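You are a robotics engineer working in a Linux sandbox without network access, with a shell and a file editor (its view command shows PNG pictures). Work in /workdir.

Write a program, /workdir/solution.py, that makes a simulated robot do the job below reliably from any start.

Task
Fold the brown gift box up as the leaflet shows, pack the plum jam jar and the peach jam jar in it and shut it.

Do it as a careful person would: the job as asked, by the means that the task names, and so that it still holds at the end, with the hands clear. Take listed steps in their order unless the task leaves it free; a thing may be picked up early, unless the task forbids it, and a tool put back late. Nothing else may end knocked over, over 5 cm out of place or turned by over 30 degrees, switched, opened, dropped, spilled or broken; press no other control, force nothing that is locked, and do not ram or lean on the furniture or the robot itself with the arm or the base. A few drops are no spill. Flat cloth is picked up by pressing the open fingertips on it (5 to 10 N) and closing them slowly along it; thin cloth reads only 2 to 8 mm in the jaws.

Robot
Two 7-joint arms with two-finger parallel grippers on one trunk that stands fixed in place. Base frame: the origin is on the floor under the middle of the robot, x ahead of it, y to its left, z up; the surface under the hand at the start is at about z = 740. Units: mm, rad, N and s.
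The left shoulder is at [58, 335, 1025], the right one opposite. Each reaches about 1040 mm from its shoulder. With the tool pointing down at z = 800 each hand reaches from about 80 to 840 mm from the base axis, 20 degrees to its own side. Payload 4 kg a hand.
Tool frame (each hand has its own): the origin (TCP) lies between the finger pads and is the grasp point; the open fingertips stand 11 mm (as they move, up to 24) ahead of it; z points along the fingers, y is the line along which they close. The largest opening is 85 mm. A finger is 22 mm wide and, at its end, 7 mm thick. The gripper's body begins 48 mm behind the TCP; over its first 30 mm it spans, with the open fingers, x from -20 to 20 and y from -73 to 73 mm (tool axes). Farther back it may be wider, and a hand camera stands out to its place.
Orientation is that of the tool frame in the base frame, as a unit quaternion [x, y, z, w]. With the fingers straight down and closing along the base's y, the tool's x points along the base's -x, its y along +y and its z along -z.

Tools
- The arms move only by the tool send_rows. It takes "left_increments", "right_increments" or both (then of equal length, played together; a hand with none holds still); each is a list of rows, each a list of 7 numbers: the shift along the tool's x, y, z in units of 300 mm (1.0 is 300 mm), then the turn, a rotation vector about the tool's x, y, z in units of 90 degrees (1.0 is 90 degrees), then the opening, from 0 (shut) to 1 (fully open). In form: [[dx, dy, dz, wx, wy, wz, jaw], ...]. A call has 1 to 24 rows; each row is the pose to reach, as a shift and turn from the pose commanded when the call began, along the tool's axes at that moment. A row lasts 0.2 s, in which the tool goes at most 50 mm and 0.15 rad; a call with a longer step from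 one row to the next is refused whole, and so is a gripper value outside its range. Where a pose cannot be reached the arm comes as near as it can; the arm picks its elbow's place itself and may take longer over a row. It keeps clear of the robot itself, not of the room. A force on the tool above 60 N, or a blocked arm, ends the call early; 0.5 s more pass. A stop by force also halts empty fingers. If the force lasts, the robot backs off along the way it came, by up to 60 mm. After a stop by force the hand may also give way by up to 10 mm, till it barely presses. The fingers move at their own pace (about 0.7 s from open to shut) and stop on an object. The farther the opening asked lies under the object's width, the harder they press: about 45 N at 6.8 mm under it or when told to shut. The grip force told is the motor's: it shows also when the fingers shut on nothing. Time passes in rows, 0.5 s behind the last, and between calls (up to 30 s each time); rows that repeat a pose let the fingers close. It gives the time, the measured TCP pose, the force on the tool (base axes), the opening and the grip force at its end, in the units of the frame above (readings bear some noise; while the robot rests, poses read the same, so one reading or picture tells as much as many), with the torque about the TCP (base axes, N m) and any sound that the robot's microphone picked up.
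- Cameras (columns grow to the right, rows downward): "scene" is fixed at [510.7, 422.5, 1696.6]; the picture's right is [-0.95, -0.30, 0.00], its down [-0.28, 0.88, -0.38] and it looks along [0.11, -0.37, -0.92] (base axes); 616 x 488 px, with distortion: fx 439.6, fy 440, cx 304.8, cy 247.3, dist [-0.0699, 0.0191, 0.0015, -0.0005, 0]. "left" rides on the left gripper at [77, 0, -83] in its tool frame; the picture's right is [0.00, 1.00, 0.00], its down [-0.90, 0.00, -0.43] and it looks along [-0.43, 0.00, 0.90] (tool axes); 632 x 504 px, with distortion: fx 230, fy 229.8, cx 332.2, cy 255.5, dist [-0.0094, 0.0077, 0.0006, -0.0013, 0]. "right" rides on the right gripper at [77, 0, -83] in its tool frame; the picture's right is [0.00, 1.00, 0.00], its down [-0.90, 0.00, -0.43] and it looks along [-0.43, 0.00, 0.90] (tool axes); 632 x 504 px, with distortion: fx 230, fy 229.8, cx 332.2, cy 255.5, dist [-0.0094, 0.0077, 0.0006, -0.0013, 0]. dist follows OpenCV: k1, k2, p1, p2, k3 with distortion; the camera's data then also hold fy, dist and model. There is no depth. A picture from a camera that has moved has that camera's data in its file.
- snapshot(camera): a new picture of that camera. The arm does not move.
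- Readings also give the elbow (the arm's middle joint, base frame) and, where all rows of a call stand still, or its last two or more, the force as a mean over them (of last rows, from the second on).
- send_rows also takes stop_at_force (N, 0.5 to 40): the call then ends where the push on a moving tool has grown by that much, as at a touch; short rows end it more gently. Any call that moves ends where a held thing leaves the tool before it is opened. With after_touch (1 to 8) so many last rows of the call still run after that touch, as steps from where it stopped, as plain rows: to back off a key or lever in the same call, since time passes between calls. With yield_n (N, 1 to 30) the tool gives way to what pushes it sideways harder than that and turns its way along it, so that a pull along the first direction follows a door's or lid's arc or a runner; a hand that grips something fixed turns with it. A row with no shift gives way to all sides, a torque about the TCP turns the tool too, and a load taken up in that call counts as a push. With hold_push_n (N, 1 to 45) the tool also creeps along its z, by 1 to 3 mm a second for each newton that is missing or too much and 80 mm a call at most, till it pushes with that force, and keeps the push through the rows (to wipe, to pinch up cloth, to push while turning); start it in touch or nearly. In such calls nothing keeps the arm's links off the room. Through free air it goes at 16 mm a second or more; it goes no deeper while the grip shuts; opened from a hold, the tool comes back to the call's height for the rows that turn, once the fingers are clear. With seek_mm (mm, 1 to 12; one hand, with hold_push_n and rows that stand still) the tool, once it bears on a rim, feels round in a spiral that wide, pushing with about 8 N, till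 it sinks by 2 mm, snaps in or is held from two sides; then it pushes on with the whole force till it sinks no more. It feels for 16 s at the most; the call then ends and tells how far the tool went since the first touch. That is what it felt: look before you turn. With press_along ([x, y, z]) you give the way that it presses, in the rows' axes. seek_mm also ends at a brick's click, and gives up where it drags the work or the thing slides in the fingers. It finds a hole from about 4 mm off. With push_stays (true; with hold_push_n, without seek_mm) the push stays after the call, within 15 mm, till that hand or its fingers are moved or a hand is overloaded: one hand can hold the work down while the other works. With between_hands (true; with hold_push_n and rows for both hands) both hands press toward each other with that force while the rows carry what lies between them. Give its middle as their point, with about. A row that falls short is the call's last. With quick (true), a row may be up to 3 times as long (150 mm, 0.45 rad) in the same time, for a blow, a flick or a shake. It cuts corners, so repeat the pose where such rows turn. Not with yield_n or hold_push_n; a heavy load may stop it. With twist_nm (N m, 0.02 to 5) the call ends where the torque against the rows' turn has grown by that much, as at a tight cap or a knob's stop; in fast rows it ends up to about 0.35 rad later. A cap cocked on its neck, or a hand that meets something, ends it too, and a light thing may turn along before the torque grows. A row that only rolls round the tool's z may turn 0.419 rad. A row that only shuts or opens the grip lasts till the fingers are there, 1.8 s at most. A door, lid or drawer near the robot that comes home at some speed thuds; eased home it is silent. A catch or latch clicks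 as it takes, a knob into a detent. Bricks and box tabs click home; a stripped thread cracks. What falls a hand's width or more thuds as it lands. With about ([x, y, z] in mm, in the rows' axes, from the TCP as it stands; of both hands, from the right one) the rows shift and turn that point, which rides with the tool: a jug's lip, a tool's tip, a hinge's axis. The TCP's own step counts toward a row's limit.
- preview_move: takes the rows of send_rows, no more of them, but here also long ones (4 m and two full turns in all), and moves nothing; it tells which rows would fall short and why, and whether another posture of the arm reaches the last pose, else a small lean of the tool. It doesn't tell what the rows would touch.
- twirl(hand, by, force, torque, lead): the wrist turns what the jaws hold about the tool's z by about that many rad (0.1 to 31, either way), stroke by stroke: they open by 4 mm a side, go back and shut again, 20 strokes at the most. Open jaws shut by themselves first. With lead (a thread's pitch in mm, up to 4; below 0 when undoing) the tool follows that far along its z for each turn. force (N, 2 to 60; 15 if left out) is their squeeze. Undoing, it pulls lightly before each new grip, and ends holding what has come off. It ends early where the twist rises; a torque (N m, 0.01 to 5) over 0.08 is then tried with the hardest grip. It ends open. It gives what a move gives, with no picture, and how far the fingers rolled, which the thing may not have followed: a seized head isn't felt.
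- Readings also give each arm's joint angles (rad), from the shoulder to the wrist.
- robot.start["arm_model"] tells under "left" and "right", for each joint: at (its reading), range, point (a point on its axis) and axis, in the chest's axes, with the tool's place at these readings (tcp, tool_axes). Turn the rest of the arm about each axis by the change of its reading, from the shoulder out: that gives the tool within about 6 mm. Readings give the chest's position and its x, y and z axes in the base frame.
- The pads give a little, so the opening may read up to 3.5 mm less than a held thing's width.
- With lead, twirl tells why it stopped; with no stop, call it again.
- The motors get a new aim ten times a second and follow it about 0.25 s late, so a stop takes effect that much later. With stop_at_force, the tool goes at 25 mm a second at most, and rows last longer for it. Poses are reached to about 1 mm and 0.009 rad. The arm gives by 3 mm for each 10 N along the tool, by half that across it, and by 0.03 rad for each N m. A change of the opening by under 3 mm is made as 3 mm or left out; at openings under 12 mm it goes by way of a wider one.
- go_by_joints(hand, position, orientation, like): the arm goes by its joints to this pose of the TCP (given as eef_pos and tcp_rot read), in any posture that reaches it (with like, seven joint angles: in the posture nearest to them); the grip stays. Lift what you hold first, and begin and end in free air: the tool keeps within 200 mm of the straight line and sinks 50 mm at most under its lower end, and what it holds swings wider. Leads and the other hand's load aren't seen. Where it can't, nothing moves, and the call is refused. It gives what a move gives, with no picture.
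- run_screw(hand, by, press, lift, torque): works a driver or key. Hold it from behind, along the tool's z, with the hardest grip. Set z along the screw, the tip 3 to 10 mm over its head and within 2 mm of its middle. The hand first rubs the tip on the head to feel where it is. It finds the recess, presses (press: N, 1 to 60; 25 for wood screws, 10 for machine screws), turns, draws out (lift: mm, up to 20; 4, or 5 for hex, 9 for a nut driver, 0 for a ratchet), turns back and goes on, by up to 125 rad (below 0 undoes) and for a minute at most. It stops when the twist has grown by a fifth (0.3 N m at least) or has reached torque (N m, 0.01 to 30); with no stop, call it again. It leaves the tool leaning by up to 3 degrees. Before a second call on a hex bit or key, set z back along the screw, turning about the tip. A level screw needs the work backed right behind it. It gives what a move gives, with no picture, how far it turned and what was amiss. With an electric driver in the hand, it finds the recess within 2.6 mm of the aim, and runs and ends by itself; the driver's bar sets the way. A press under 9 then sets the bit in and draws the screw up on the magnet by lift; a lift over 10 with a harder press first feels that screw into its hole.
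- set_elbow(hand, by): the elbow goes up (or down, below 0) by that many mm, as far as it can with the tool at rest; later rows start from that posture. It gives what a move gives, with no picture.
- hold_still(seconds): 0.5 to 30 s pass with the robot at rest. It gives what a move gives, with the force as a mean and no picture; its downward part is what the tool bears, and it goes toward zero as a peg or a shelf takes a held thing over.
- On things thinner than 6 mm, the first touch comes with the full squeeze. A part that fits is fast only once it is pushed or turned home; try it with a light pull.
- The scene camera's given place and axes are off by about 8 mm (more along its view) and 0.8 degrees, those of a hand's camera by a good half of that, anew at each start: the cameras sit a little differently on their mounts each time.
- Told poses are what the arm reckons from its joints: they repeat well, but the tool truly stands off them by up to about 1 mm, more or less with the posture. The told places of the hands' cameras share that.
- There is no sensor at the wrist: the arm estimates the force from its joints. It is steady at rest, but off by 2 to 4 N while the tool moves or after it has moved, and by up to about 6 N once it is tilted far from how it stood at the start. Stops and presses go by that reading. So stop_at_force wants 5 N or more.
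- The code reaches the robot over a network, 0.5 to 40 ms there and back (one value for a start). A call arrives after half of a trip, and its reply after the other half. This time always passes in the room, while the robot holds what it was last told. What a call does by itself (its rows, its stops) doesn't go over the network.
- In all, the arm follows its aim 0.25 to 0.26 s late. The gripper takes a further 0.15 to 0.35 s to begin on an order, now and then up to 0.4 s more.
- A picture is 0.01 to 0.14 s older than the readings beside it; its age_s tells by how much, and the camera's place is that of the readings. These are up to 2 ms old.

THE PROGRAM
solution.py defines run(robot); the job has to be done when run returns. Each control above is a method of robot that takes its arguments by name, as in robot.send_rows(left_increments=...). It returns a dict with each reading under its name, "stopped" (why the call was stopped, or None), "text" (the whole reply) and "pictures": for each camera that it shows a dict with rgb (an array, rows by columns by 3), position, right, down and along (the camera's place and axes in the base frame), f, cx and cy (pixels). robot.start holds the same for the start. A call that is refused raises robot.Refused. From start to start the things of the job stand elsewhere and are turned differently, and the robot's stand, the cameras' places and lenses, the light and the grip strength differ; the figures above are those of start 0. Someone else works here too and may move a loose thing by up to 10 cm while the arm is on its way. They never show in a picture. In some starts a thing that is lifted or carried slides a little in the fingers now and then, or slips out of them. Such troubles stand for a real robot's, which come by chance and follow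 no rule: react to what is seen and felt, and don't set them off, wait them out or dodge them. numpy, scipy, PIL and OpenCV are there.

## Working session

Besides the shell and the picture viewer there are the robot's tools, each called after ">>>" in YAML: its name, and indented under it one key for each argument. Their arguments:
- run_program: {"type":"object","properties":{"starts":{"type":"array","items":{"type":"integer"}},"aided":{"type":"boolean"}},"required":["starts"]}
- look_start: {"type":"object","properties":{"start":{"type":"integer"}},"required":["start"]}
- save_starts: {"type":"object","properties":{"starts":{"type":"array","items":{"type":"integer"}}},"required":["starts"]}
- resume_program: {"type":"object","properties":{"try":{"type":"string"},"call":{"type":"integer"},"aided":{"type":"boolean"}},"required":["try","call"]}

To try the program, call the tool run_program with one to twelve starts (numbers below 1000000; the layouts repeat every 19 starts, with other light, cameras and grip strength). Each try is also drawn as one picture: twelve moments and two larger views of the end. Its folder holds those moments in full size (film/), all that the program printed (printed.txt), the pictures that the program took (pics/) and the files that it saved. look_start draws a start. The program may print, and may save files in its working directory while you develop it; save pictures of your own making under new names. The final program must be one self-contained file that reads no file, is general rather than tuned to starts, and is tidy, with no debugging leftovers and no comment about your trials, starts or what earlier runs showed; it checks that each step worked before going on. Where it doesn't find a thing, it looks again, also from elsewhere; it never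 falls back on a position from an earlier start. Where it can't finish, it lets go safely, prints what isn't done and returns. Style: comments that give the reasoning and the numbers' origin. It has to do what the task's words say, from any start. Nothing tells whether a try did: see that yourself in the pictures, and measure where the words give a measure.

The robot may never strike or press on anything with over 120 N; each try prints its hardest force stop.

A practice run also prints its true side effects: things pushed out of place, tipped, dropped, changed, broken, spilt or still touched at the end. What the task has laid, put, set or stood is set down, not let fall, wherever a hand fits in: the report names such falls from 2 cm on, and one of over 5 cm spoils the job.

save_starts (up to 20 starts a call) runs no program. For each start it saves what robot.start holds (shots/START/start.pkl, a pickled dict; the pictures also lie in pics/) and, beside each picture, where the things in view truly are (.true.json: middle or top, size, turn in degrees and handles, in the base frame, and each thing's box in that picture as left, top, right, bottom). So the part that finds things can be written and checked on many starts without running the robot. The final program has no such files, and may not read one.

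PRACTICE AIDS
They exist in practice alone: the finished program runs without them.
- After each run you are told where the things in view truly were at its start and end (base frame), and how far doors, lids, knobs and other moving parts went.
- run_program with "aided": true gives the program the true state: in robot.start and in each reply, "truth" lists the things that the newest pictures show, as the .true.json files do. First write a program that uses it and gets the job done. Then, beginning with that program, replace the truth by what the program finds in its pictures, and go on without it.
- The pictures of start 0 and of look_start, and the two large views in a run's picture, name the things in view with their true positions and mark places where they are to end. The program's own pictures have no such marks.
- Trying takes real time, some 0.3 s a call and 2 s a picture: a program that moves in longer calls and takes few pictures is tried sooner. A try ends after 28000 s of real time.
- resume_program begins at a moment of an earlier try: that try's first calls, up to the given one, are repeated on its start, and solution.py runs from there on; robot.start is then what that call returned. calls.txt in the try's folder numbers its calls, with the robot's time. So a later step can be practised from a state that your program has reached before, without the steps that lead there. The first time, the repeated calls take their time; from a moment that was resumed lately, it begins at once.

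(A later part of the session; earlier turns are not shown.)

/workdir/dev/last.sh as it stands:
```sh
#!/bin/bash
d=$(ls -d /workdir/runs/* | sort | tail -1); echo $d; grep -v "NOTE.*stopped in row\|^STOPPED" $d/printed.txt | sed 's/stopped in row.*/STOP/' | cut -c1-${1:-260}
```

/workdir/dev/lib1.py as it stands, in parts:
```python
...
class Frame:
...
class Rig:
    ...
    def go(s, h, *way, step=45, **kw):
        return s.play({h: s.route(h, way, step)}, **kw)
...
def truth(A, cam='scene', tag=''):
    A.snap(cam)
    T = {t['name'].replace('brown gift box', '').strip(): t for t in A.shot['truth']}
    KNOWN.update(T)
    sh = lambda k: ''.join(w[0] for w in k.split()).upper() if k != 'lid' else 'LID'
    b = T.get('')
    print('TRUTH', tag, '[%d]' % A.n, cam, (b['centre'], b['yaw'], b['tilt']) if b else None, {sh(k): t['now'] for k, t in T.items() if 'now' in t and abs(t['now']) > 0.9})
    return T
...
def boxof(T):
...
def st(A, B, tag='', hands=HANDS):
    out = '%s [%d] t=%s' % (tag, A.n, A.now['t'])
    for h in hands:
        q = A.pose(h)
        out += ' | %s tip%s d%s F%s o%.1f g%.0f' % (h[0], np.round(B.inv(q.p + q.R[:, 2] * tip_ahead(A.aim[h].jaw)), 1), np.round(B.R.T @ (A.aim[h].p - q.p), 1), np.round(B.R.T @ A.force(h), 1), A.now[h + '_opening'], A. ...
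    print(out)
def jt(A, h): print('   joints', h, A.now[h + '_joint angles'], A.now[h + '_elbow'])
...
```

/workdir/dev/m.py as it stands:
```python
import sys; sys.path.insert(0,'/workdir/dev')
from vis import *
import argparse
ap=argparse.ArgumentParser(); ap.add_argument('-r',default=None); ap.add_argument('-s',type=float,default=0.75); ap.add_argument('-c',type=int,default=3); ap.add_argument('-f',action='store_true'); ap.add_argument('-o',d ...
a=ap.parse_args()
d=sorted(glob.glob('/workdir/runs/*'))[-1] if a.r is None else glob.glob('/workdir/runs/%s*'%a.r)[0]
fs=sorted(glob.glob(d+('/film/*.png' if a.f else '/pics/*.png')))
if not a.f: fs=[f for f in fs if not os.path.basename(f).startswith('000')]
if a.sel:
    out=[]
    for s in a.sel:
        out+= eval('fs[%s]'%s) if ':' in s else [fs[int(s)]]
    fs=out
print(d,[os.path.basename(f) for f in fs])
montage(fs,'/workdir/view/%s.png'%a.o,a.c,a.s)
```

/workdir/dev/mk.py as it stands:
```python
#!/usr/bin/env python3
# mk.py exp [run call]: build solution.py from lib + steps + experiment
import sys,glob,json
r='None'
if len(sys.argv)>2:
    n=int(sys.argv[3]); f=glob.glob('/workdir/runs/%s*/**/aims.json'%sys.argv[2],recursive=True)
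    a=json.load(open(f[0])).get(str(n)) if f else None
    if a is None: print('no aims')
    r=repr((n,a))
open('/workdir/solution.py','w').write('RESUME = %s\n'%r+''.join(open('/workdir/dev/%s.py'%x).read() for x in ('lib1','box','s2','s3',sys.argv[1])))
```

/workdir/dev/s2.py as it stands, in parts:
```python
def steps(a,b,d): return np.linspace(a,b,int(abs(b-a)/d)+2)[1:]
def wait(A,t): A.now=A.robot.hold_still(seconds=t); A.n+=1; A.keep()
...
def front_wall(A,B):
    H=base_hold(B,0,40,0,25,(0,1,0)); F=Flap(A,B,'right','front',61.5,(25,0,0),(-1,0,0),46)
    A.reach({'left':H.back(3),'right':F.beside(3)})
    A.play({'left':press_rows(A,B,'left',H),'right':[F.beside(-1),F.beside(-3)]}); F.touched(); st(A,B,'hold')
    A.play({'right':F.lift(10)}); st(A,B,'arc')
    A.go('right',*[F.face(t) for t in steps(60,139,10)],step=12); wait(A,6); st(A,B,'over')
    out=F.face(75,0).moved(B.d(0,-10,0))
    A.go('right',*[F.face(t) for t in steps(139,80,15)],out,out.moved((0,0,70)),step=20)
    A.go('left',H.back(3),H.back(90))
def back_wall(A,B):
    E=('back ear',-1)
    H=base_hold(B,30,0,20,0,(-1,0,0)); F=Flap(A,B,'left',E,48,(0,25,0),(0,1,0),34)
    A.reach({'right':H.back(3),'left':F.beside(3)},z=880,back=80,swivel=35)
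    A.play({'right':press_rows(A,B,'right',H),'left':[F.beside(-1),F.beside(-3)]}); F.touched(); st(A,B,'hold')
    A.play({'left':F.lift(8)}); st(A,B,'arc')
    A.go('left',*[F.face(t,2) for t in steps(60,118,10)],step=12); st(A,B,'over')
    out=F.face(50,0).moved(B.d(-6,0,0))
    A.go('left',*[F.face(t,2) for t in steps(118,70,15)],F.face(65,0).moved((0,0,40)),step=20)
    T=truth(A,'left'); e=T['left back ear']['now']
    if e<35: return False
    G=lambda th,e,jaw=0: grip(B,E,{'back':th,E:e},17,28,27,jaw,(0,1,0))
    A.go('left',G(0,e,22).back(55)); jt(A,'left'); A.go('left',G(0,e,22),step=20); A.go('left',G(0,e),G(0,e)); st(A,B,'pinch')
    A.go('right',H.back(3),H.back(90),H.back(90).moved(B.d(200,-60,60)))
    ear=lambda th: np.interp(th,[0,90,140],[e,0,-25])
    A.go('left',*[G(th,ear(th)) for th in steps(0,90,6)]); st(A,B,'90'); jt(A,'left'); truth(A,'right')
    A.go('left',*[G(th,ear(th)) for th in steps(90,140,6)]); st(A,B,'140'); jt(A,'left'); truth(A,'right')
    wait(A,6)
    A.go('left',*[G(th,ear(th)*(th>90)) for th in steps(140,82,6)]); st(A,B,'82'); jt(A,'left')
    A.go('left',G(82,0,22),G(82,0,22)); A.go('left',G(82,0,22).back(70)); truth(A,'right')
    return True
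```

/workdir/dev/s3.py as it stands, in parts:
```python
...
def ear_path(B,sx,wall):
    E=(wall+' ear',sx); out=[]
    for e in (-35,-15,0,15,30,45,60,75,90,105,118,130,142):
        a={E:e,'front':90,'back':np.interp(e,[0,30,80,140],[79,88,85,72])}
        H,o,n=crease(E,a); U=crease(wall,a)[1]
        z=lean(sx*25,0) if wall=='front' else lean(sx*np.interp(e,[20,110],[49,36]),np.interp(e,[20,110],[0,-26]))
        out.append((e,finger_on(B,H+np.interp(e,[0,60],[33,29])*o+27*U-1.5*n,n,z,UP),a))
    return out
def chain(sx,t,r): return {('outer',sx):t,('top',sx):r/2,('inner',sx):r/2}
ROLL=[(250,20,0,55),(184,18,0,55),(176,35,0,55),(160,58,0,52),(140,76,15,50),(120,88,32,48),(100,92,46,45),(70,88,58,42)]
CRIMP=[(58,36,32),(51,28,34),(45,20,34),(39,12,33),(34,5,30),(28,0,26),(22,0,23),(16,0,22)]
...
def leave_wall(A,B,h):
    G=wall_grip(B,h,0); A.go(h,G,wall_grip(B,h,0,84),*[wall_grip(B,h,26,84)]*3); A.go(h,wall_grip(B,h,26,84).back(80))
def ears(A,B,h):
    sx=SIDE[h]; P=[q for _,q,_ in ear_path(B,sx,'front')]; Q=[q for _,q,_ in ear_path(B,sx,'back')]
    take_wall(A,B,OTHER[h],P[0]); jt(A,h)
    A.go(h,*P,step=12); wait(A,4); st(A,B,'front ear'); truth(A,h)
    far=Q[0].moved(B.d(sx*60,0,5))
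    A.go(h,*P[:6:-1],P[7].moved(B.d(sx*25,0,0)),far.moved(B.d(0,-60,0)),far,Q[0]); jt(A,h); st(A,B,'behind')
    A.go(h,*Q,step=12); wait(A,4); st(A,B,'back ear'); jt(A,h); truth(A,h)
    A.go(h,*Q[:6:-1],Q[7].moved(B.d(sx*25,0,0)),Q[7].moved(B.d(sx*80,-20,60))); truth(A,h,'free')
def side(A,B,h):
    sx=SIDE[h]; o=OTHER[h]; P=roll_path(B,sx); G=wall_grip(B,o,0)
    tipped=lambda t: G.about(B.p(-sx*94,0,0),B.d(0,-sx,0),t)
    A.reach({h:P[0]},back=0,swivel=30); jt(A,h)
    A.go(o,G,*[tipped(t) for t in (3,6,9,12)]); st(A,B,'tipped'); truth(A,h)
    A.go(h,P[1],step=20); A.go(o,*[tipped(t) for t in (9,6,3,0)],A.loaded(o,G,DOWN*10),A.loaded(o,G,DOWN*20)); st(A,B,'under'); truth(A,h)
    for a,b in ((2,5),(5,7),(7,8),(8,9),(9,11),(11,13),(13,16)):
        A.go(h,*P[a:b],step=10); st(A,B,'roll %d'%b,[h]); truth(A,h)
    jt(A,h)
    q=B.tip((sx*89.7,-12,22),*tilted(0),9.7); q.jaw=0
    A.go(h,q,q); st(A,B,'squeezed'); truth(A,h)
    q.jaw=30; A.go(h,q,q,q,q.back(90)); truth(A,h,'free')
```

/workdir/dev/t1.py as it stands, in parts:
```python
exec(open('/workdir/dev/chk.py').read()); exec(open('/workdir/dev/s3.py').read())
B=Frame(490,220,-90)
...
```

>>> resume_program:
  try: "025_start3"
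  call: 65
  aided: true

```text
start 3: the program ran to its end; ended at 167 s after 28 calls; force stops 0; side effects: none; picture: runs/026_start3/film.png
truly, at the start (base frame, mm): brown gift box middle [572.0, 196.0, 741.0], turned -90.0 degrees; plum jam jar middle [549.0, -171.0, 763.0], turned -87.0 degrees; brown gift box inside top [576.0, 196.0, 743.0], turned -90.0 degrees; peach jam jar middle [636.0, -196.0, 763.0], turned -86.0 degrees; brown gift box left front ear middle [488.0, 310.0, 741.0], turned to -0.0 degrees (shut 90.0, open 0.0); brown gift box front wall middle [487.0, 197.0, 741.0], turned to 0.0 degrees (shut 90.0, open 0.0); brown gift box left outer wall middle [573.0, 321.0, 741.0], turned to -0.0 degrees (shut 90.0, open 0.0); brown gift box left wall top middle [573.0, 356.0, 741.0], turned to 0.0 degrees (shut 90.0, open 0.0); brown gift box left inner wall middle [573.0, 390.0, 741.0], turned to 0.0 degrees (shut 90.0, open 0.0); brown gift box right inner wall middle [571.0, 2.0, 741.0], turned to 0.0 degrees (shut 90.0, open 0.0); brown gift box right front ear middle [487.0, 83.0, 741.0], turned to -0.0 degrees (shut 90.0, open 0.0); brown gift box left back ear middle [657.0, 310.0, 741.0], turned to 0.0 degrees (shut 90.0, open 0.0); brown gift box back wall middle [658.0, 196.0, 741.0], turned to -0.0 degrees (shut 90.0, open 0.0); brown gift box right wall top middle [571.0, 36.0, 741.0], turned to 0.0 degrees (shut 90.0, open 0.0); brown gift box right outer wall middle [571.0, 71.0, 741.0], turned to -0.0 degrees (shut 90.0, open 0.0); brown gift box right back ear middle [656.0, 82.0, 741.0], turned to 0.0 degrees (shut 90.0, open 0.0)
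truly, at the end (base frame, mm): brown gift box middle [505.0, 224.0, 741.0], turned -88.0 degrees; plum jam jar middle [549.0, -171.0, 763.0], turned -87.0 degrees; brown gift box inside top [509.0, 224.0, 743.0], turned -88.0 degrees; peach jam jar middle [636.0, -196.0, 763.0], turned -86.0 degrees; brown gift box right inner wall middle [508.0, 113.0, 816.0], turned to 59.9 degrees (shut 90.0, open 0.0); brown gift box right front ear middle [471.0, 129.0, 775.0], turned to 78.4 degrees (shut 90.0, open 0.0); brown gift box left front ear middle [466.0, 318.0, 775.0], turned to 77.3 degrees (shut 90.0, open 0.0); brown gift box right wall top middle [509.0, 89.0, 793.0], turned to 30.7 degrees (shut 90.0, open 0.0); brown gift box right outer wall middle [508.0, 110.0, 766.0], turned to 49.4 degrees (shut 90.0, open 0.0); brown gift box right back ear middle [550.0, 131.0, 778.0], turned to 78.8 degrees (shut 90.0, open 0.0); brown gift box right lid wing middle [602.0, 122.0, 850.0], turned to 0.0 degrees (shut 90.0, open 0.0); brown gift box front wall middle [446.0, 223.0, 772.0], turned to 79.5 degrees (shut 90.0, open 0.0); brown gift box left back ear middle [545.0, 320.0, 778.0], turned to 77.7 degrees (shut 90.0, open 0.0); brown gift box left outer wall middle [502.0, 349.0, 742.0], turned to 0.6 degrees (shut 90.0, open 0.0); brown gift box left wall top middle [501.0, 384.0, 742.0], turned to 0.8 degrees (shut 90.0, open 0.0); brown gift box lid middle [599.0, 227.0, 850.0], turned to -0.2 degrees (shut 90.0, open 0.0)
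truly, parts that move: brown gift box left front ear turns from 90 (shut) to 0 (open) degrees: -0 at the start, -1.2 to 136.5 on the way, 77.3 at the end; brown gift box front wall turns from 90 (shut) to 0 (open) degrees: 0 at the start, 0 to 90.2 on the way, 79.5 at the end; brown gift box left outer wall turns from 90 (shut) to 0 (open) degrees: -0 at the start, -0 to 10.9 on the way, 0.6 at the end; brown gift box left wall top turns from 90 (shut) to 0 (open) degrees: 0 at the start, 0 to 0.8 on the way, 0.8 at the end; brown gift box left inner wall turns from 90 (shut) to 0 (open) degrees: 0 at the start, 0 to 0.6 on the way, 0.6 at the end; brown gift box right inner wall turns from 90 (shut) to 0 (open) degrees: 0 at the start, 0 to 112.2 on the way, 59.9 at the end; brown gift box right front ear turns from 90 (shut) to 0 (open) degrees: -0 at the start, -1.2 to 136.2 on the way, 78.4 at the end; brown gift box left back ear turns from 90 (shut) to 0 (open) degrees: 0 at the start, -0.1 to 136.2 on the way, 77.7 at the end
.  1.5 0. ] o14.8 g0
TRUTH  [74] right ([505.0, 228.0, 742.0], -88.0, 0) {'RIW': 6.7, 'RWT': 11.5, 'LFE': 77.3, 'FW': 90.1, 'ROW': 57.1, 'RFE': 87.1, 'RBE': 78.7, 'LBE': 77.7, 'BW': 70.1}
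roll 7 [75] t=153.2 | r tip[116.7 -12.3  76.4] d[-0.5  0.3 -0.6] F[1.4 2.2 0.9] o46.0 g0
TRUTH  [76] right ([505.0, 228.0, 742.0], -88.0, 0) {'RIW': 6.3, 'RWT': 11.1, 'LFE': 77.3, 'FW': 90.2, 'ROW': 83.1, 'RFE': 89.0, 'RBE': 86.6, 'LBE': 77.7, 'BW': 70.1}
roll 8 [77] t=154.9 | r tip[ 92.3 -11.9  69.1] d[-0.8 -0.1 -0.4] F[2.6 2.9 1.3] o58.1 g0
TRUTH  [78] right ([505.0, 228.0, 742.0], -88.0, 0) {'RWT': 33.1, 'RIW': 13.2, 'ROW': 90.4, 'RFE': 90.1, 'LFE': 77.3, 'FW': 90.2, 'RBE': 92.7, 'LBE': 77.7, 'BW': 70.1}
roll 9 [79] t=156.1 | r tip[ 71.3 -11.7  51.7] d[ 0.2 -0.3 -2.6] F[3.7 1.1 4.3] o59.3 g1
TRUTH  [80] right ([505.0, 228.0, 742.0], -88.0, 0) {'RWT': 65.0, 'RIW': 28.5, 'RFE': 90.0, 'ROW': 90.4, 'LFE': 77.3, 'FW': 90.2, 'RBE': 99.9, 'LBE': 77.7, 'BW': 70.2}
roll 11 [81] t=157.1 | r tip[ 73.4 -12.3  43.2] d[ 0.3  0.3 -1.5] F[0.2 1.  3. ] o43.7 g0
TRUTH  [82] right ([505.0, 228.0, 742.0], -88.0, 0) {'RWT': 55.8, 'RIW': 64.8, 'RFE': 89.7, 'ROW': 90.2, 'LFE': 77.3, 'FW': 90.0, 'RBE': 96.2, 'LBE': 77.7, 'BW': 70.0}
roll 13 [83] t=158.6 | r tip[ 75.4 -12.5  37.6] d[ 2.4  0.5 -6.1] F[ 0.9 -1.1  7.8] o32.7 g3
TRUTH  [84] right ([505.0, 228.0, 741.0], -88.0, 0) {'RWT': 46.0, 'RIW': 94.3, 'RFE': 89.7, 'ROW': 90.2, 'LFE': 77.3, 'FW': 89.9, 'RBE': 93.0, 'LBE': 77.7, 'BW': 69.9}
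roll 16 [85] t=159.8 | r tip[ 79.4 -12.1  34.5] d[  7.3   0.3 -12.5] F[-3.  -1.7 14.6] o26.2 g28
TRUTH  [86] right ([505.0, 228.0, 741.0], -88.0, 0) {'RWT': 41.3, 'RIW': 109.9, 'RFE': 89.4, 'ROW': 89.3, 'LFE': 77.3, 'FW': 89.8, 'RBE': 89.2, 'LBE': 77.7, 'BW': 69.9}
   joints right [0.822, 0.925, -0.201, 1.285, 0.485, 0.829, -1.215] [293.0, -88.1, 1278.9]
squeezed [87] t=160.8 | l tip[-45.2 -53.5  41.4] d[ 2.5 -1.5 -8.8] F[-4.  -0.3 23.6] o2.7 g28 | r tip[ 79.5 -12.1  34.8] d[  9.8   0.3 -12.5] F[-6.3 -0.4 13.7] o26.2 g27
TRUTH  [88] right ([505.0, 228.0, 741.0], -88.0, 0) {'RWT': 39.0, 'RIW': 112.2, 'RFE': 89.5, 'ROW': 89.4, 'LFE': 77.3, 'FW': 89.8, 'RBE': 89.2, 'LBE': 77.7, 'BW': 70.0}
TRUTH free [90] right ([505.0, 227.0, 742.0], -88.0, 0) {'LFE': 77.3, 'FW': 89.9, 'RIW': 59.9, 'RWT': 30.7, 'RFE': 86.3, 'LBE': 77.7, 'ROW': 49.9, 'RBE': 78.8, 'BW': 70.1}
TRUTH  [93] left ([505.0, 224.0, 741.0], -88.0, 0) {'RIW': 59.9, 'RFE': 78.4, 'LFE': 77.3, 'RWT': 30.7, 'ROW': 49.4, 'RBE': 78.8, 'FW': 79.5, 'LBE': 77.7}
```

```bash
cd /workdir; dev/last.sh 200 | head -14; python3 dev/m.py -s 0.65 -c 4
```

```text
/workdir/runs/026_start3
   swivel right 61
   jump right like [-0.3   1.1  -0.56  2.08  1.21 -0.5  -1.23] 0.0 got [-0.323, 1.112, -0.588, 2.08, 1.194, -0.473, -1.203] t 145.0 [ 0.2 -0.5 -0.7]
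   joints right [-0.323, 1.112, -0.588, 2.08, 1.194, -0.473, -1.203] [414.0, -454.9, 1214.0]
tipped [68] t=146.5 | l tip[-51.9 -54.   51.7] d[ 0.   0.  -0.2] F[1.1 2.1 2.2] o2.7 g28 | r tip[250.2 -11.7  19.1] d[-0.2 -0.3  0.9] F[-0.5  2.1  0.6] o0.0 g27
TRUTH  [69] right ([505.0, 227.0, 760.0], -89.0, 11) {'LFE': 77.3, 'FW': 89.7, 'LOW': 10.9, 'LBE': 77.7, 'BW': 70.2, 'RFE': 78.4}
under [71] t=149.6 | l tip[-45.3 -53.2  41.6] d[ 2.9 -1.8 -8.9] F[-6.7 -1.7 25. ] o2.7 g28 | r tip[185.8 -10.7  18.3] d[-1.8 -1.2 -0.3] F[3.6 2.2 1.9] o0.0 g26
TRUTH  [72] right ([505.0, 228.0, 742.0], -88.0, 0) {'RIW': 15.8, 'RWT': 19.6, 'LFE': 77.3, 'FW': 90.2, 'ROW': 9.0, 'LBE': 77.7, 'RFE': 78.3, 'RBE': 78.7, 'BW': 70.1}
roll 5 [73] t=151.8 | r tip[145.6 -12.3  70.6] d[-0.8  0.4 -0.3] F[1.  1.5 0. ] o14.8 g0
TRUTH  [74] right ([505.0, 228.0, 742.0], -88.0, 0) {'RIW': 6.7, 'RWT': 11.5, 'LFE': 77.3, 'FW': 90.1, 'ROW': 57.1, 'RFE': 87.1, 'RBE': 78.7, 'LBE': 77.7, 'BW': 70.1}
roll 7 [75] t=153.2 | r tip[116.7 -12.3  76.4] d[-0.5  0.3 -0.6] F[1.4 2.2 0.9] o46.0 g0
TRUTH  [76] right ([505.0, 228.0, 742.0], -88.0, 0) {'RIW': 6.3, 'RWT': 11.1, 'LFE': 77.3, 'FW': 90.2, 'ROW': 83.1, 'RFE': 89.0, 'RBE': 86.6, 'LBE': 77.7, 'BW': 70.1}
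roll 8 [77] t=154.9 | r tip[ 92.3 -11.9  69.1] d[-0.8 -0.1 -0.4] F[2.6 2.9 1.3] o58.1 g0
TRUTH  [78] right ([505.0, 228.0, 742.0], -88.0, 0) {'RWT': 33.1, 'RIW': 13.2, 'ROW': 90.4, 'RFE': 90.1, 'LFE': 77.3, 'FW': 90.2, 'RBE': 92.7, 'LBE': 77.7, 'BW': 70.1}
/workdir/runs/026_start3 ['089_right.png', '094_right.png', '097_right.png', '099_right.png', '102_right.png', '104_right.png', '106_right.png', '108_right.png', '110_right.png', '112_right.png', '114_right.png', '117_right.png', '120_left.png']
```

View /workdir/view/a.png

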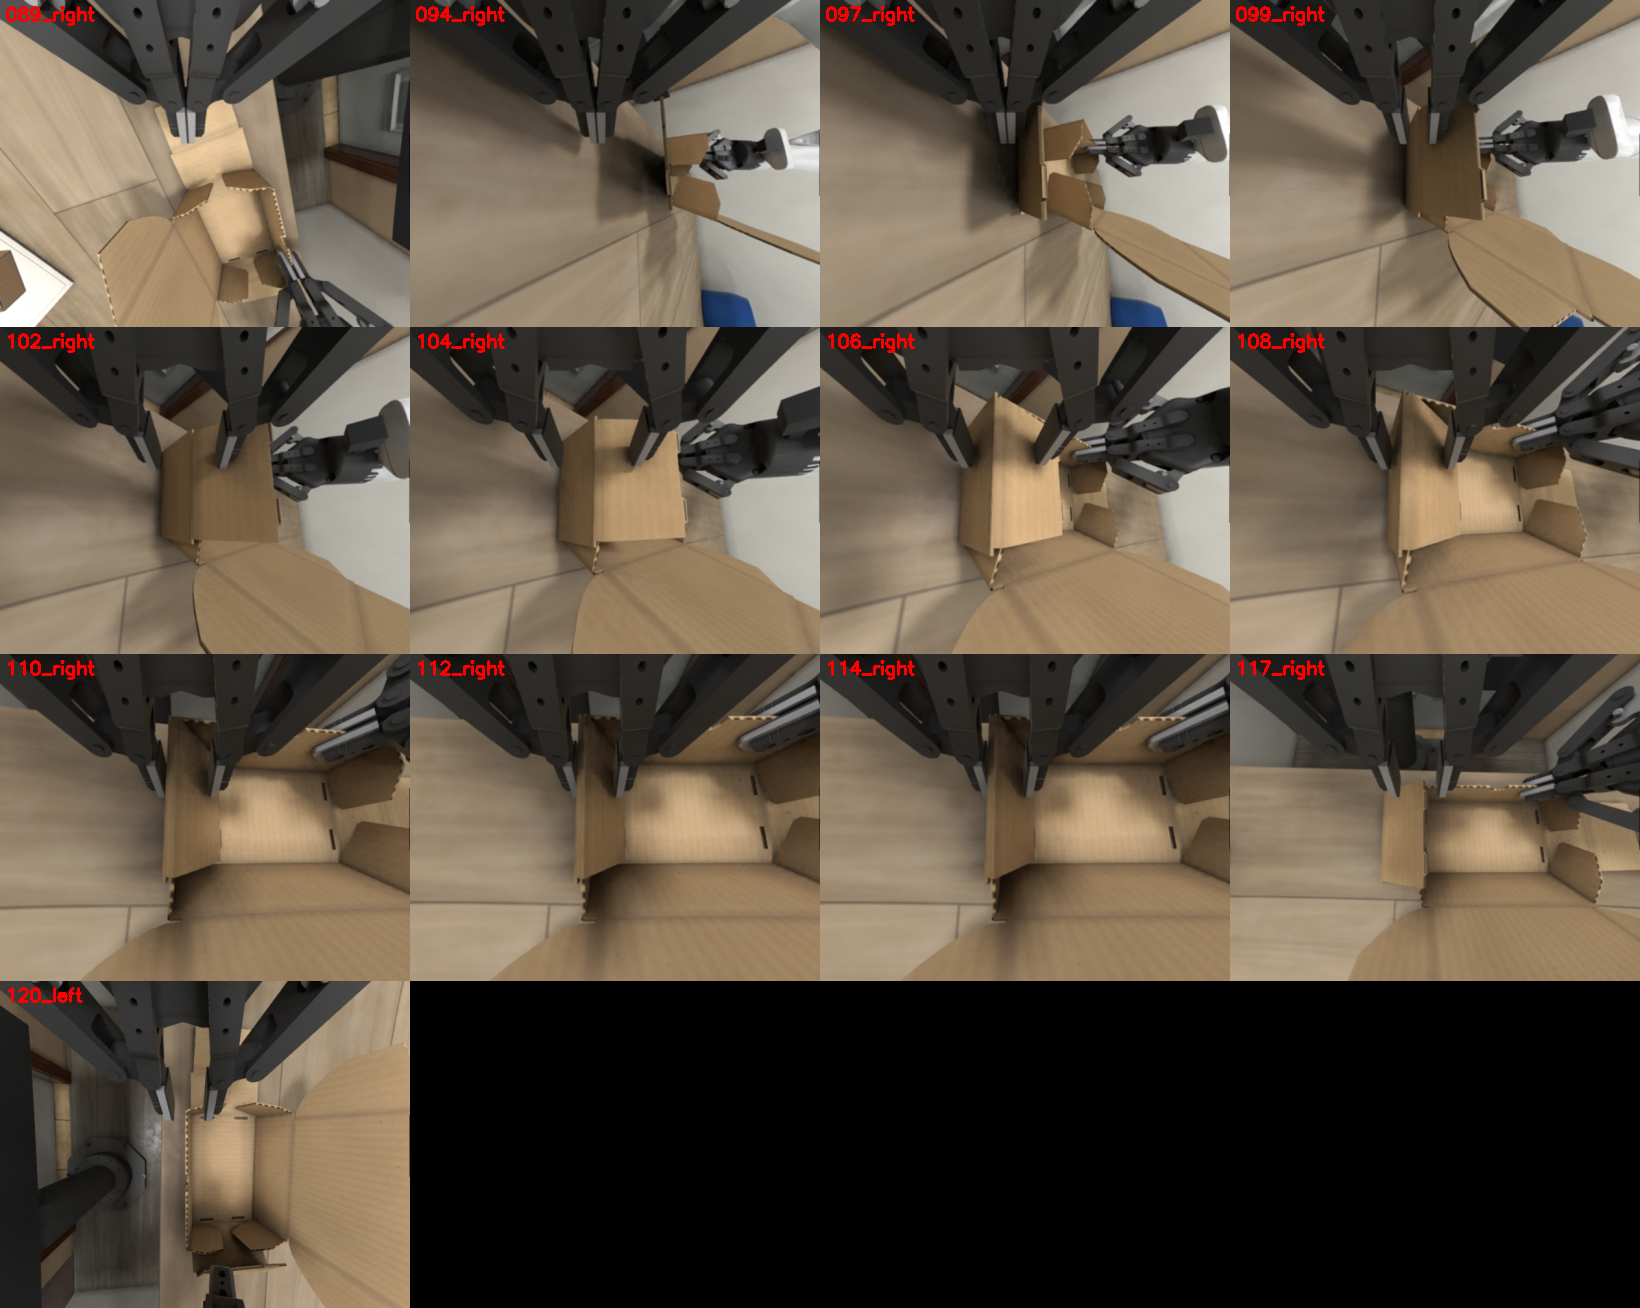

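```bash
cd /workdir; python3 - <<'E'
s=open('dev/s2.py').read()
s=s.replace("[0,90,140],[e,0,-25]","[0,90,135,154],[e,0,-15,-36]").replace("steps(90,140,6)","steps(90,154,6)").replace("steps(140,82,6)","steps(154,88,6)").replace("G(82,","G(88,").replace("    wait(A,6)\n    A.go('left',*[G","    wait(A,8)\n    A.go('left',*[G").replace("'140'","'154'")
open('dev/s2.py','w').write(s)
s=open('dev/s3.py').read()
s=s.replace("[79,88,85,72]","[88,90,90,90]").replace("(184,18,0,55),(176,35,0,55)","(194,18,0,55),(180,38,0,55)")
s=s.replace("for e in (-35,-15,0,15,30,45,60,75,90,105,118,130,142):","for e in (-35,-15,0,15,30,45,60,75,90,105,118,130,138):")
s=s.replace("; truth(A,h)\n    A.go(h,P[1]","\n    A.go(h,P[1]").replace("((2,5),(5,7),(7,8),(8,9),(9,11),(11,13),(13,16))","((2,9),(9,11),(11,13),(13,16))")
s=s.replace("; st(A,B,'front ear'); truth(A,h)","").replace("; jt(A,h); st(A,B,'behind')","").replace("P[0]); jt(A,h)","P[0])").replace("; st(A,B,'back ear'); jt(A,h)","")
open('dev/s3.py','w').write(s)
E
cat > dev/e13.py <<'E'
def run(robot):
    A=Rig(robot); B=Frame(505.1,225,-88.8)
    if not back_wall(A,B): return
    B=boxof(truth(A,'scene')); print(B.c,B.yaw)
    ears(A,B,'left'); leave_wall(A,B,'right')
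    ears(A,B,'right')
    side(A,B,'right'); leave_wall(A,B,'left'); truth(A,'left')
E
python3 dev/mk.py e13 024 17
```

```text
(no output)
```

>>> resume_program:
  try: "024_start3"
  call: 17
  aided: true

```text
start 3: the program ran to its end; ended at 166 s after 68 calls; force stops 0; side effects: none; picture: runs/027_start3/film.png
truly, at the start (base frame, mm): brown gift box middle [572.0, 196.0, 741.0], turned -90.0 degrees; plum jam jar middle [549.0, -171.0, 763.0], turned -87.0 degrees; brown gift box inside top [576.0, 196.0, 743.0], turned -90.0 degrees; peach jam jar middle [636.0, -196.0, 763.0], turned -86.0 degrees; brown gift box left front ear middle [488.0, 310.0, 741.0], turned to -0.0 degrees (shut 90.0, open 0.0); brown gift box front wall middle [487.0, 197.0, 741.0], turned to 0.0 degrees (shut 90.0, open 0.0); brown gift box left outer wall middle [573.0, 321.0, 741.0], turned to -0.0 degrees (shut 90.0, open 0.0); brown gift box left wall top middle [573.0, 356.0, 741.0], turned to 0.0 degrees (shut 90.0, open 0.0); brown gift box left inner wall middle [573.0, 390.0, 741.0], turned to 0.0 degrees (shut 90.0, open 0.0); brown gift box right inner wall middle [571.0, 2.0, 741.0], turned to 0.0 degrees (shut 90.0, open 0.0); brown gift box right front ear middle [487.0, 83.0, 741.0], turned to -0.0 degrees (shut 90.0, open 0.0); brown gift box left back ear middle [657.0, 310.0, 741.0], turned to 0.0 degrees (shut 90.0, open 0.0); brown gift box back wall middle [658.0, 196.0, 741.0], turned to -0.0 degrees (shut 90.0, open 0.0); brown gift box right wall top middle [571.0, 36.0, 741.0], turned to 0.0 degrees (shut 90.0, open 0.0); brown gift box right outer wall middle [571.0, 71.0, 741.0], turned to -0.0 degrees (shut 90.0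, open 0.0); brown gift box right back ear middle [656.0, 82.0, 741.0], turned to 0.0 degrees (shut 90.0, open 0.0)
truly, at the end (base frame, mm): brown gift box middle [495.0, 232.0, 741.0], turned -96.0 degrees; plum jam jar middle [549.0, -171.0, 763.0], turned -87.0 degrees; brown gift box inside top [499.0, 232.0, 743.0], turned -96.0 degrees; peach jam jar middle [636.0, -196.0, 763.0], turned -86.0 degrees; brown gift box right inner wall middle [484.0, 124.0, 813.0], turned to 63.0 degrees (shut 90.0, open 0.0); brown gift box right front ear middle [449.0, 141.0, 775.0], turned to 77.4 degrees (shut 90.0, open 0.0); brown gift box left front ear middle [468.0, 332.0, 775.0], turned to 74.7 degrees (shut 90.0, open 0.0); brown gift box right wall top middle [482.0, 98.0, 793.0], turned to 35.4 degrees (shut 90.0, open 0.0); brown gift box right lid wing middle [559.0, 120.0, 855.0], turned to 0.0 degrees (shut 90.0, open 0.0); brown gift box right outer wall middle [484.0, 119.0, 765.0], turned to 49.1 degrees (shut 90.0, open 0.0); brown gift box right back ear middle [522.0, 134.0, 775.0], turned to 77.8 degrees (shut 90.0, open 0.0); brown gift box front wall middle [436.0, 238.0, 772.0], turned to 79.5 degrees (shut 90.0, open 0.0); brown gift box left back ear middle [541.0, 324.0, 775.0], turned to 75.2 degrees (shut 90.0, open 0.0); brown gift box left lid wing middle [580.0, 329.0, 855.0], turned to 0.0 degrees (shut 90.0, open 0.0); brown gift box lid middle [569.0, 225.0, 855.0], turned to -0.3 degrees (shut 90.0, open 0.0); brown gift box left outer wall middle [508.0, 357.0, 742.0], turned to 0.5 degrees (shut 90.0, open 0.0)
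truly, parts that move: brown gift box left front ear turns from 90 (shut) to 0 (open) degrees: -0 at the start, -2.5 to 131.2 on the way, 74.7 at the end; brown gift box front wall turns from 90 (shut) to 0 (open) degrees: 0 at the start, 0 to 135.8 on the way, 79.5 at the end; brown gift box left outer wall turns from 90 (shut) to 0 (open) degrees: -0 at the start, -0 to 10.1 on the way, 0.5 at the end; brown gift box left wall top turns from 90 (shut) to 0 (open) degrees: 0 at the start, 0 to 1.3 on the way, 1.2 at the end; brown gift box left inner wall turns from 90 (shut) to 0 (open) degrees: 0 at the start, 0 to 0.1 on the way, 0.1 at the end; brown gift box right inner wall turns from 90 (shut) to 0 (open) degrees: 0 at the start, -0.1 to 118.4 on the way, 63 at the end; brown gift box right front ear turns from 90 (shut) to 0 (open) degrees: -0 at the start, -2.5 to 133.8 on the way, 77.4 at the end; brown gift box left back ear turns from 90 (shut) to 0 (open) degrees: 0 at the start, -37.4 to 132.4 on the way, 75.2 at the end
.75] [426.9, -419.9, 1211.1]
tipped [66] t=147.1 | l tip[-52.  -54.   51.9] d[ 0.1 -0.  -0.4] F[0.4 1.7 2.1] o2.7 g28 | r tip[249.1 -11.2  19.9] d[ 0.9 -0.7  0.1] F[0.2 1.4 0.5] o0.0 g27
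under [68] t=150.0 | l tip[-42.6 -53.5  41. ] d[ 0.1 -1.7 -8.6] F[-2.   0.3 22.3] o2.7 g28 | r tip[194.2 -11.7  18.5] d[-0.2 -0.2 -0.4] F[1.3 2.8 0.6] o0.0 g27
TRUTH  [69] right ([496.0, 233.0, 742.0], -96.0, 0) {'RIW': 9.6, 'LFE': 74.7, 'RWT': 10.4, 'FW': 89.8, 'ROW': 13.7, 'LBE': 75.2, 'RFE': 76.5, 'BW': 84.6, 'RBE': 73.5, 'LWT': 1.2}
roll 9 [70] t=154.4 | r tip[ 72.2 -11.2  51.3] d[-0.8 -0.8 -2.2] F[3.9 1.5 4.6] o59.3 g2
TRUTH  [71] right ([496.0, 233.0, 741.0], -96.0, 0) {'RWT': 56.9, 'RIW': 37.6, 'RFE': 90.0, 'ROW': 90.4, 'LFE': 74.7, 'FW': 89.7, 'RBE': 93.1, 'LBE': 75.2, 'BW': 78.1, 'LWT': 1.2}
roll 11 [72] t=155.5 | r tip[ 73.9 -11.6  42.2] d[-0.1 -0.5 -0.5] F[1.1 0.6 2.8] o44.1 g2
TRUTH  [73] right ([496.0, 233.0, 742.0], -96.0, 0) {'RWT': 67.9, 'RIW': 51.5, 'RFE': 89.6, 'ROW': 90.1, 'LFE': 74.7, 'FW': 89.7, 'RBE': 94.8, 'LBE': 75.2, 'BW': 78.4, 'LWT': 1.2}
  NOTE[74] stopped in row 2 (right hand): the held thing left the tool; the commanded pose is now the measured one
roll 13 [75] t=157.8 | r tip[ 77.3 -11.7  34.1] d[ 0.7 -0.3 -2.6] F[ 0.3 -0.5  3. ] o35.0 g1
TRUTH  [76] right ([496.0, 233.0, 742.0], -96.0, 0) {'RWT': 66.9, 'RIW': 75.0, 'RFE': 89.4, 'ROW': 88.2, 'LFE': 74.7, 'RBE': 89.2, 'FW': 89.6, 'LBE': 75.2, 'BW': 78.6, 'LWT': 1.2}
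roll 16 [77] t=159.5 | r tip[ 85.5 -10.9  26.2] d[ 1.3 -1.  -4.2] F[0.7 0.4 6.2] o16.7 g4
TRUTH  [78] right ([496.0, 233.0, 742.0], -96.0, 0) {'RFE': 89.4, 'RIW': 107.1, 'RWT': 62.3, 'ROW': 89.4, 'LFE': 74.7, 'RBE': 89.3, 'FW': 89.6, 'LBE': 75.2, 'BW': 79.0, 'LWT': 1.2}
   joints right [1.11, 0.934, 0.284, 1.293, -0.023, 0.803, -1.044] [216.1, -28.0, 1273.0]
squeezed [79] t=161.0 | l tip[-42.8 -53.3  40.9] d[ 0.4 -0.4  0.2] F[-1.7  0.   2.4] o2.7 g28 | r tip[ 88.9 -11.2  25.3] d[ 0.8 -0.8 -3. ] F[ 1.4 -0.9  4.9] o9.1 g26
TRUTH  [80] right ([496.0, 233.0, 742.0], -96.0, 0) {'RFE': 89.8, 'RIW': 118.4, 'RWT': 61.3, 'ROW': 90.3, 'RBE': 89.9, 'LFE': 74.7, 'FW': 89.6, 'LBE': 75.2, 'BW': 79.7, 'LWT': 1.2}
TRUTH free [82] right ([496.0, 233.0, 742.0], -96.0, 0) {'LFE': 74.7, 'FW': 89.5, 'RIW': 63.0, 'RWT': 35.4, 'RFE': 85.9, 'LBE': 75.2, 'ROW': 49.5, 'RBE': 78.0, 'BW': 80.1, 'LWT': 1.2}
TRUTH  [85] left ([495.0, 232.0, 741.0], -96.0, 0) {'RIW': 63.0, 'RFE': 77.4, 'LFE': 74.7, 'RWT': 35.4, 'ROW': 49.1, 'RBE': 77.8, 'FW': 79.5, 'LBE': 75.2}
```

```bash
cd /workdir; dev/last.sh 200 | grep -v "joints\|jump\|swivel" | sed -n 7,22p
```

```text
pinch [27] t=52.4 | l tip[-98.8  82.2  15.8] d[ 0.3 -0.1  0.5] F[-0.8  0.5  3.7] o3.0 g28 | r tip[31.4 -0.3  4.8] d[  3.5  -7.6 -26.9] F[ 5.1  0.1 33.9] o0.0 g23
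90 [29] t=59.0 | l tip[-107.5   54.5   29.3] d[ 0.5 -0.5  0.4] F[0.6 1.9 5. ] o3.0 g28 | r tip[259.8 -59.9 151.4] d[ 0.9 -0.2 -0.1] F[ 0.3  1.2 -0.2] o0.0 g26
TRUTH  [30] right ([505.0, 226.0, 742.0], -89.0, 0) {'LFE': -1.2, 'BW': 89.3, 'FW': 78.7}
154 [31] t=62.4 | l tip[-104.6   35.5   27.8] d[ 0.9 -2.6 -4.9] F[-1.4  3.2 12.7] o4.9 g29 | r tip[259.9 -59.9 151.4] d[ 0.8 -0.2 -0.1] F[-0.4  1.4  0.8] o0.0 g26
TRUTH  [32] right ([505.0, 225.0, 743.0], -89.0, 2) {'LBE': -33.9, 'LFE': -1.2, 'BW': 146.3, 'FW': 78.5}
82 [34] t=74.5 | l tip[-107.5   55.5   29. ] d[ 0.4 -0.6  0.5] F[0.2 0.2 3.6] o3.0 g28 | r tip[259.8 -59.9 151.4] d[ 0.9 -0.2 -0.1] F[-0.6  0.7  1.2] o0.0 g27
TRUTH  [37] right ([495.0, 232.0, 741.0], -96.0, 0) {'LBE': 6.6, 'LFE': -1.2, 'BW': 88.0, 'FW': 78.4}
TRUTH  [38] scene ([495.0, 232.0, 741.0], -96.0, 0) {'LBE': 6.6, 'LFE': -1.2, 'BW': 88.0, 'FW': 78.4}
[495.33401949 232.22614371 740.        ] -95.86662339260049
wall held [42] t=86.3 | l tip[-105.6  -88.9   29. ] d[-0.6  0.3 -0.5] F[-2.2  0.6  2.4] o0.0 g27 | r tip[ 42.3 -53.6  42.9] d[  5.   -3.7 -17.5] F[ 1.   0.1 22.4] o2.7 g29
TRUTH  [48] left ([495.0, 231.0, 741.0], -96.0, 0) {'LBE': 131.4, 'LFE': 90.6, 'FW': 89.7, 'RFE': -1.2, 'BW': 84.4}
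TRUTH free [50] left ([495.0, 231.0, 742.0], -96.0, 0) {'FW': 89.6, 'RFE': -1.2, 'BW': 82.3, 'LBE': 75.4, 'LFE': 74.9, 'RBE': -17.7}
wall held [55] t=117.6 | l tip[-42.1 -53.6  41.1] d[ 0.4 -2.2 -7.9] F[-0.1 -0.5 21.6] o2.7 g28 | r tip[106.8 -88.5  28.9] d[-0.6  0.1 -0.4] F[0.4 0.1 0.8] o0.0 g27
TRUTH  [61] right ([496.0, 234.0, 742.0], -96.0, 0) {'RBE': 128.2, 'RFE': 89.3, 'LFE': 74.8, 'FW': 90.1, 'LBE': 75.3, 'BW': 87.7}
TRUTH free [63] right ([496.0, 234.0, 742.0], -96.0, 0) {'LFE': 74.8, 'FW': 90.1, 'LBE': 75.3, 'BW': 84.8, 'RBE': 73.6, 'RFE': 76.5}
tipped [66] t=147.1 | l tip[-52.  -54.   51.9] d[ 0.1 -0.  -0.4] F[0.4 1.7 2.1] o2.7 g28 | r tip[249.1 -11.2  19.9] d[ 0.9 -0.7  0.1] F[0.2 1.4 0.5] o0.0 g27
```

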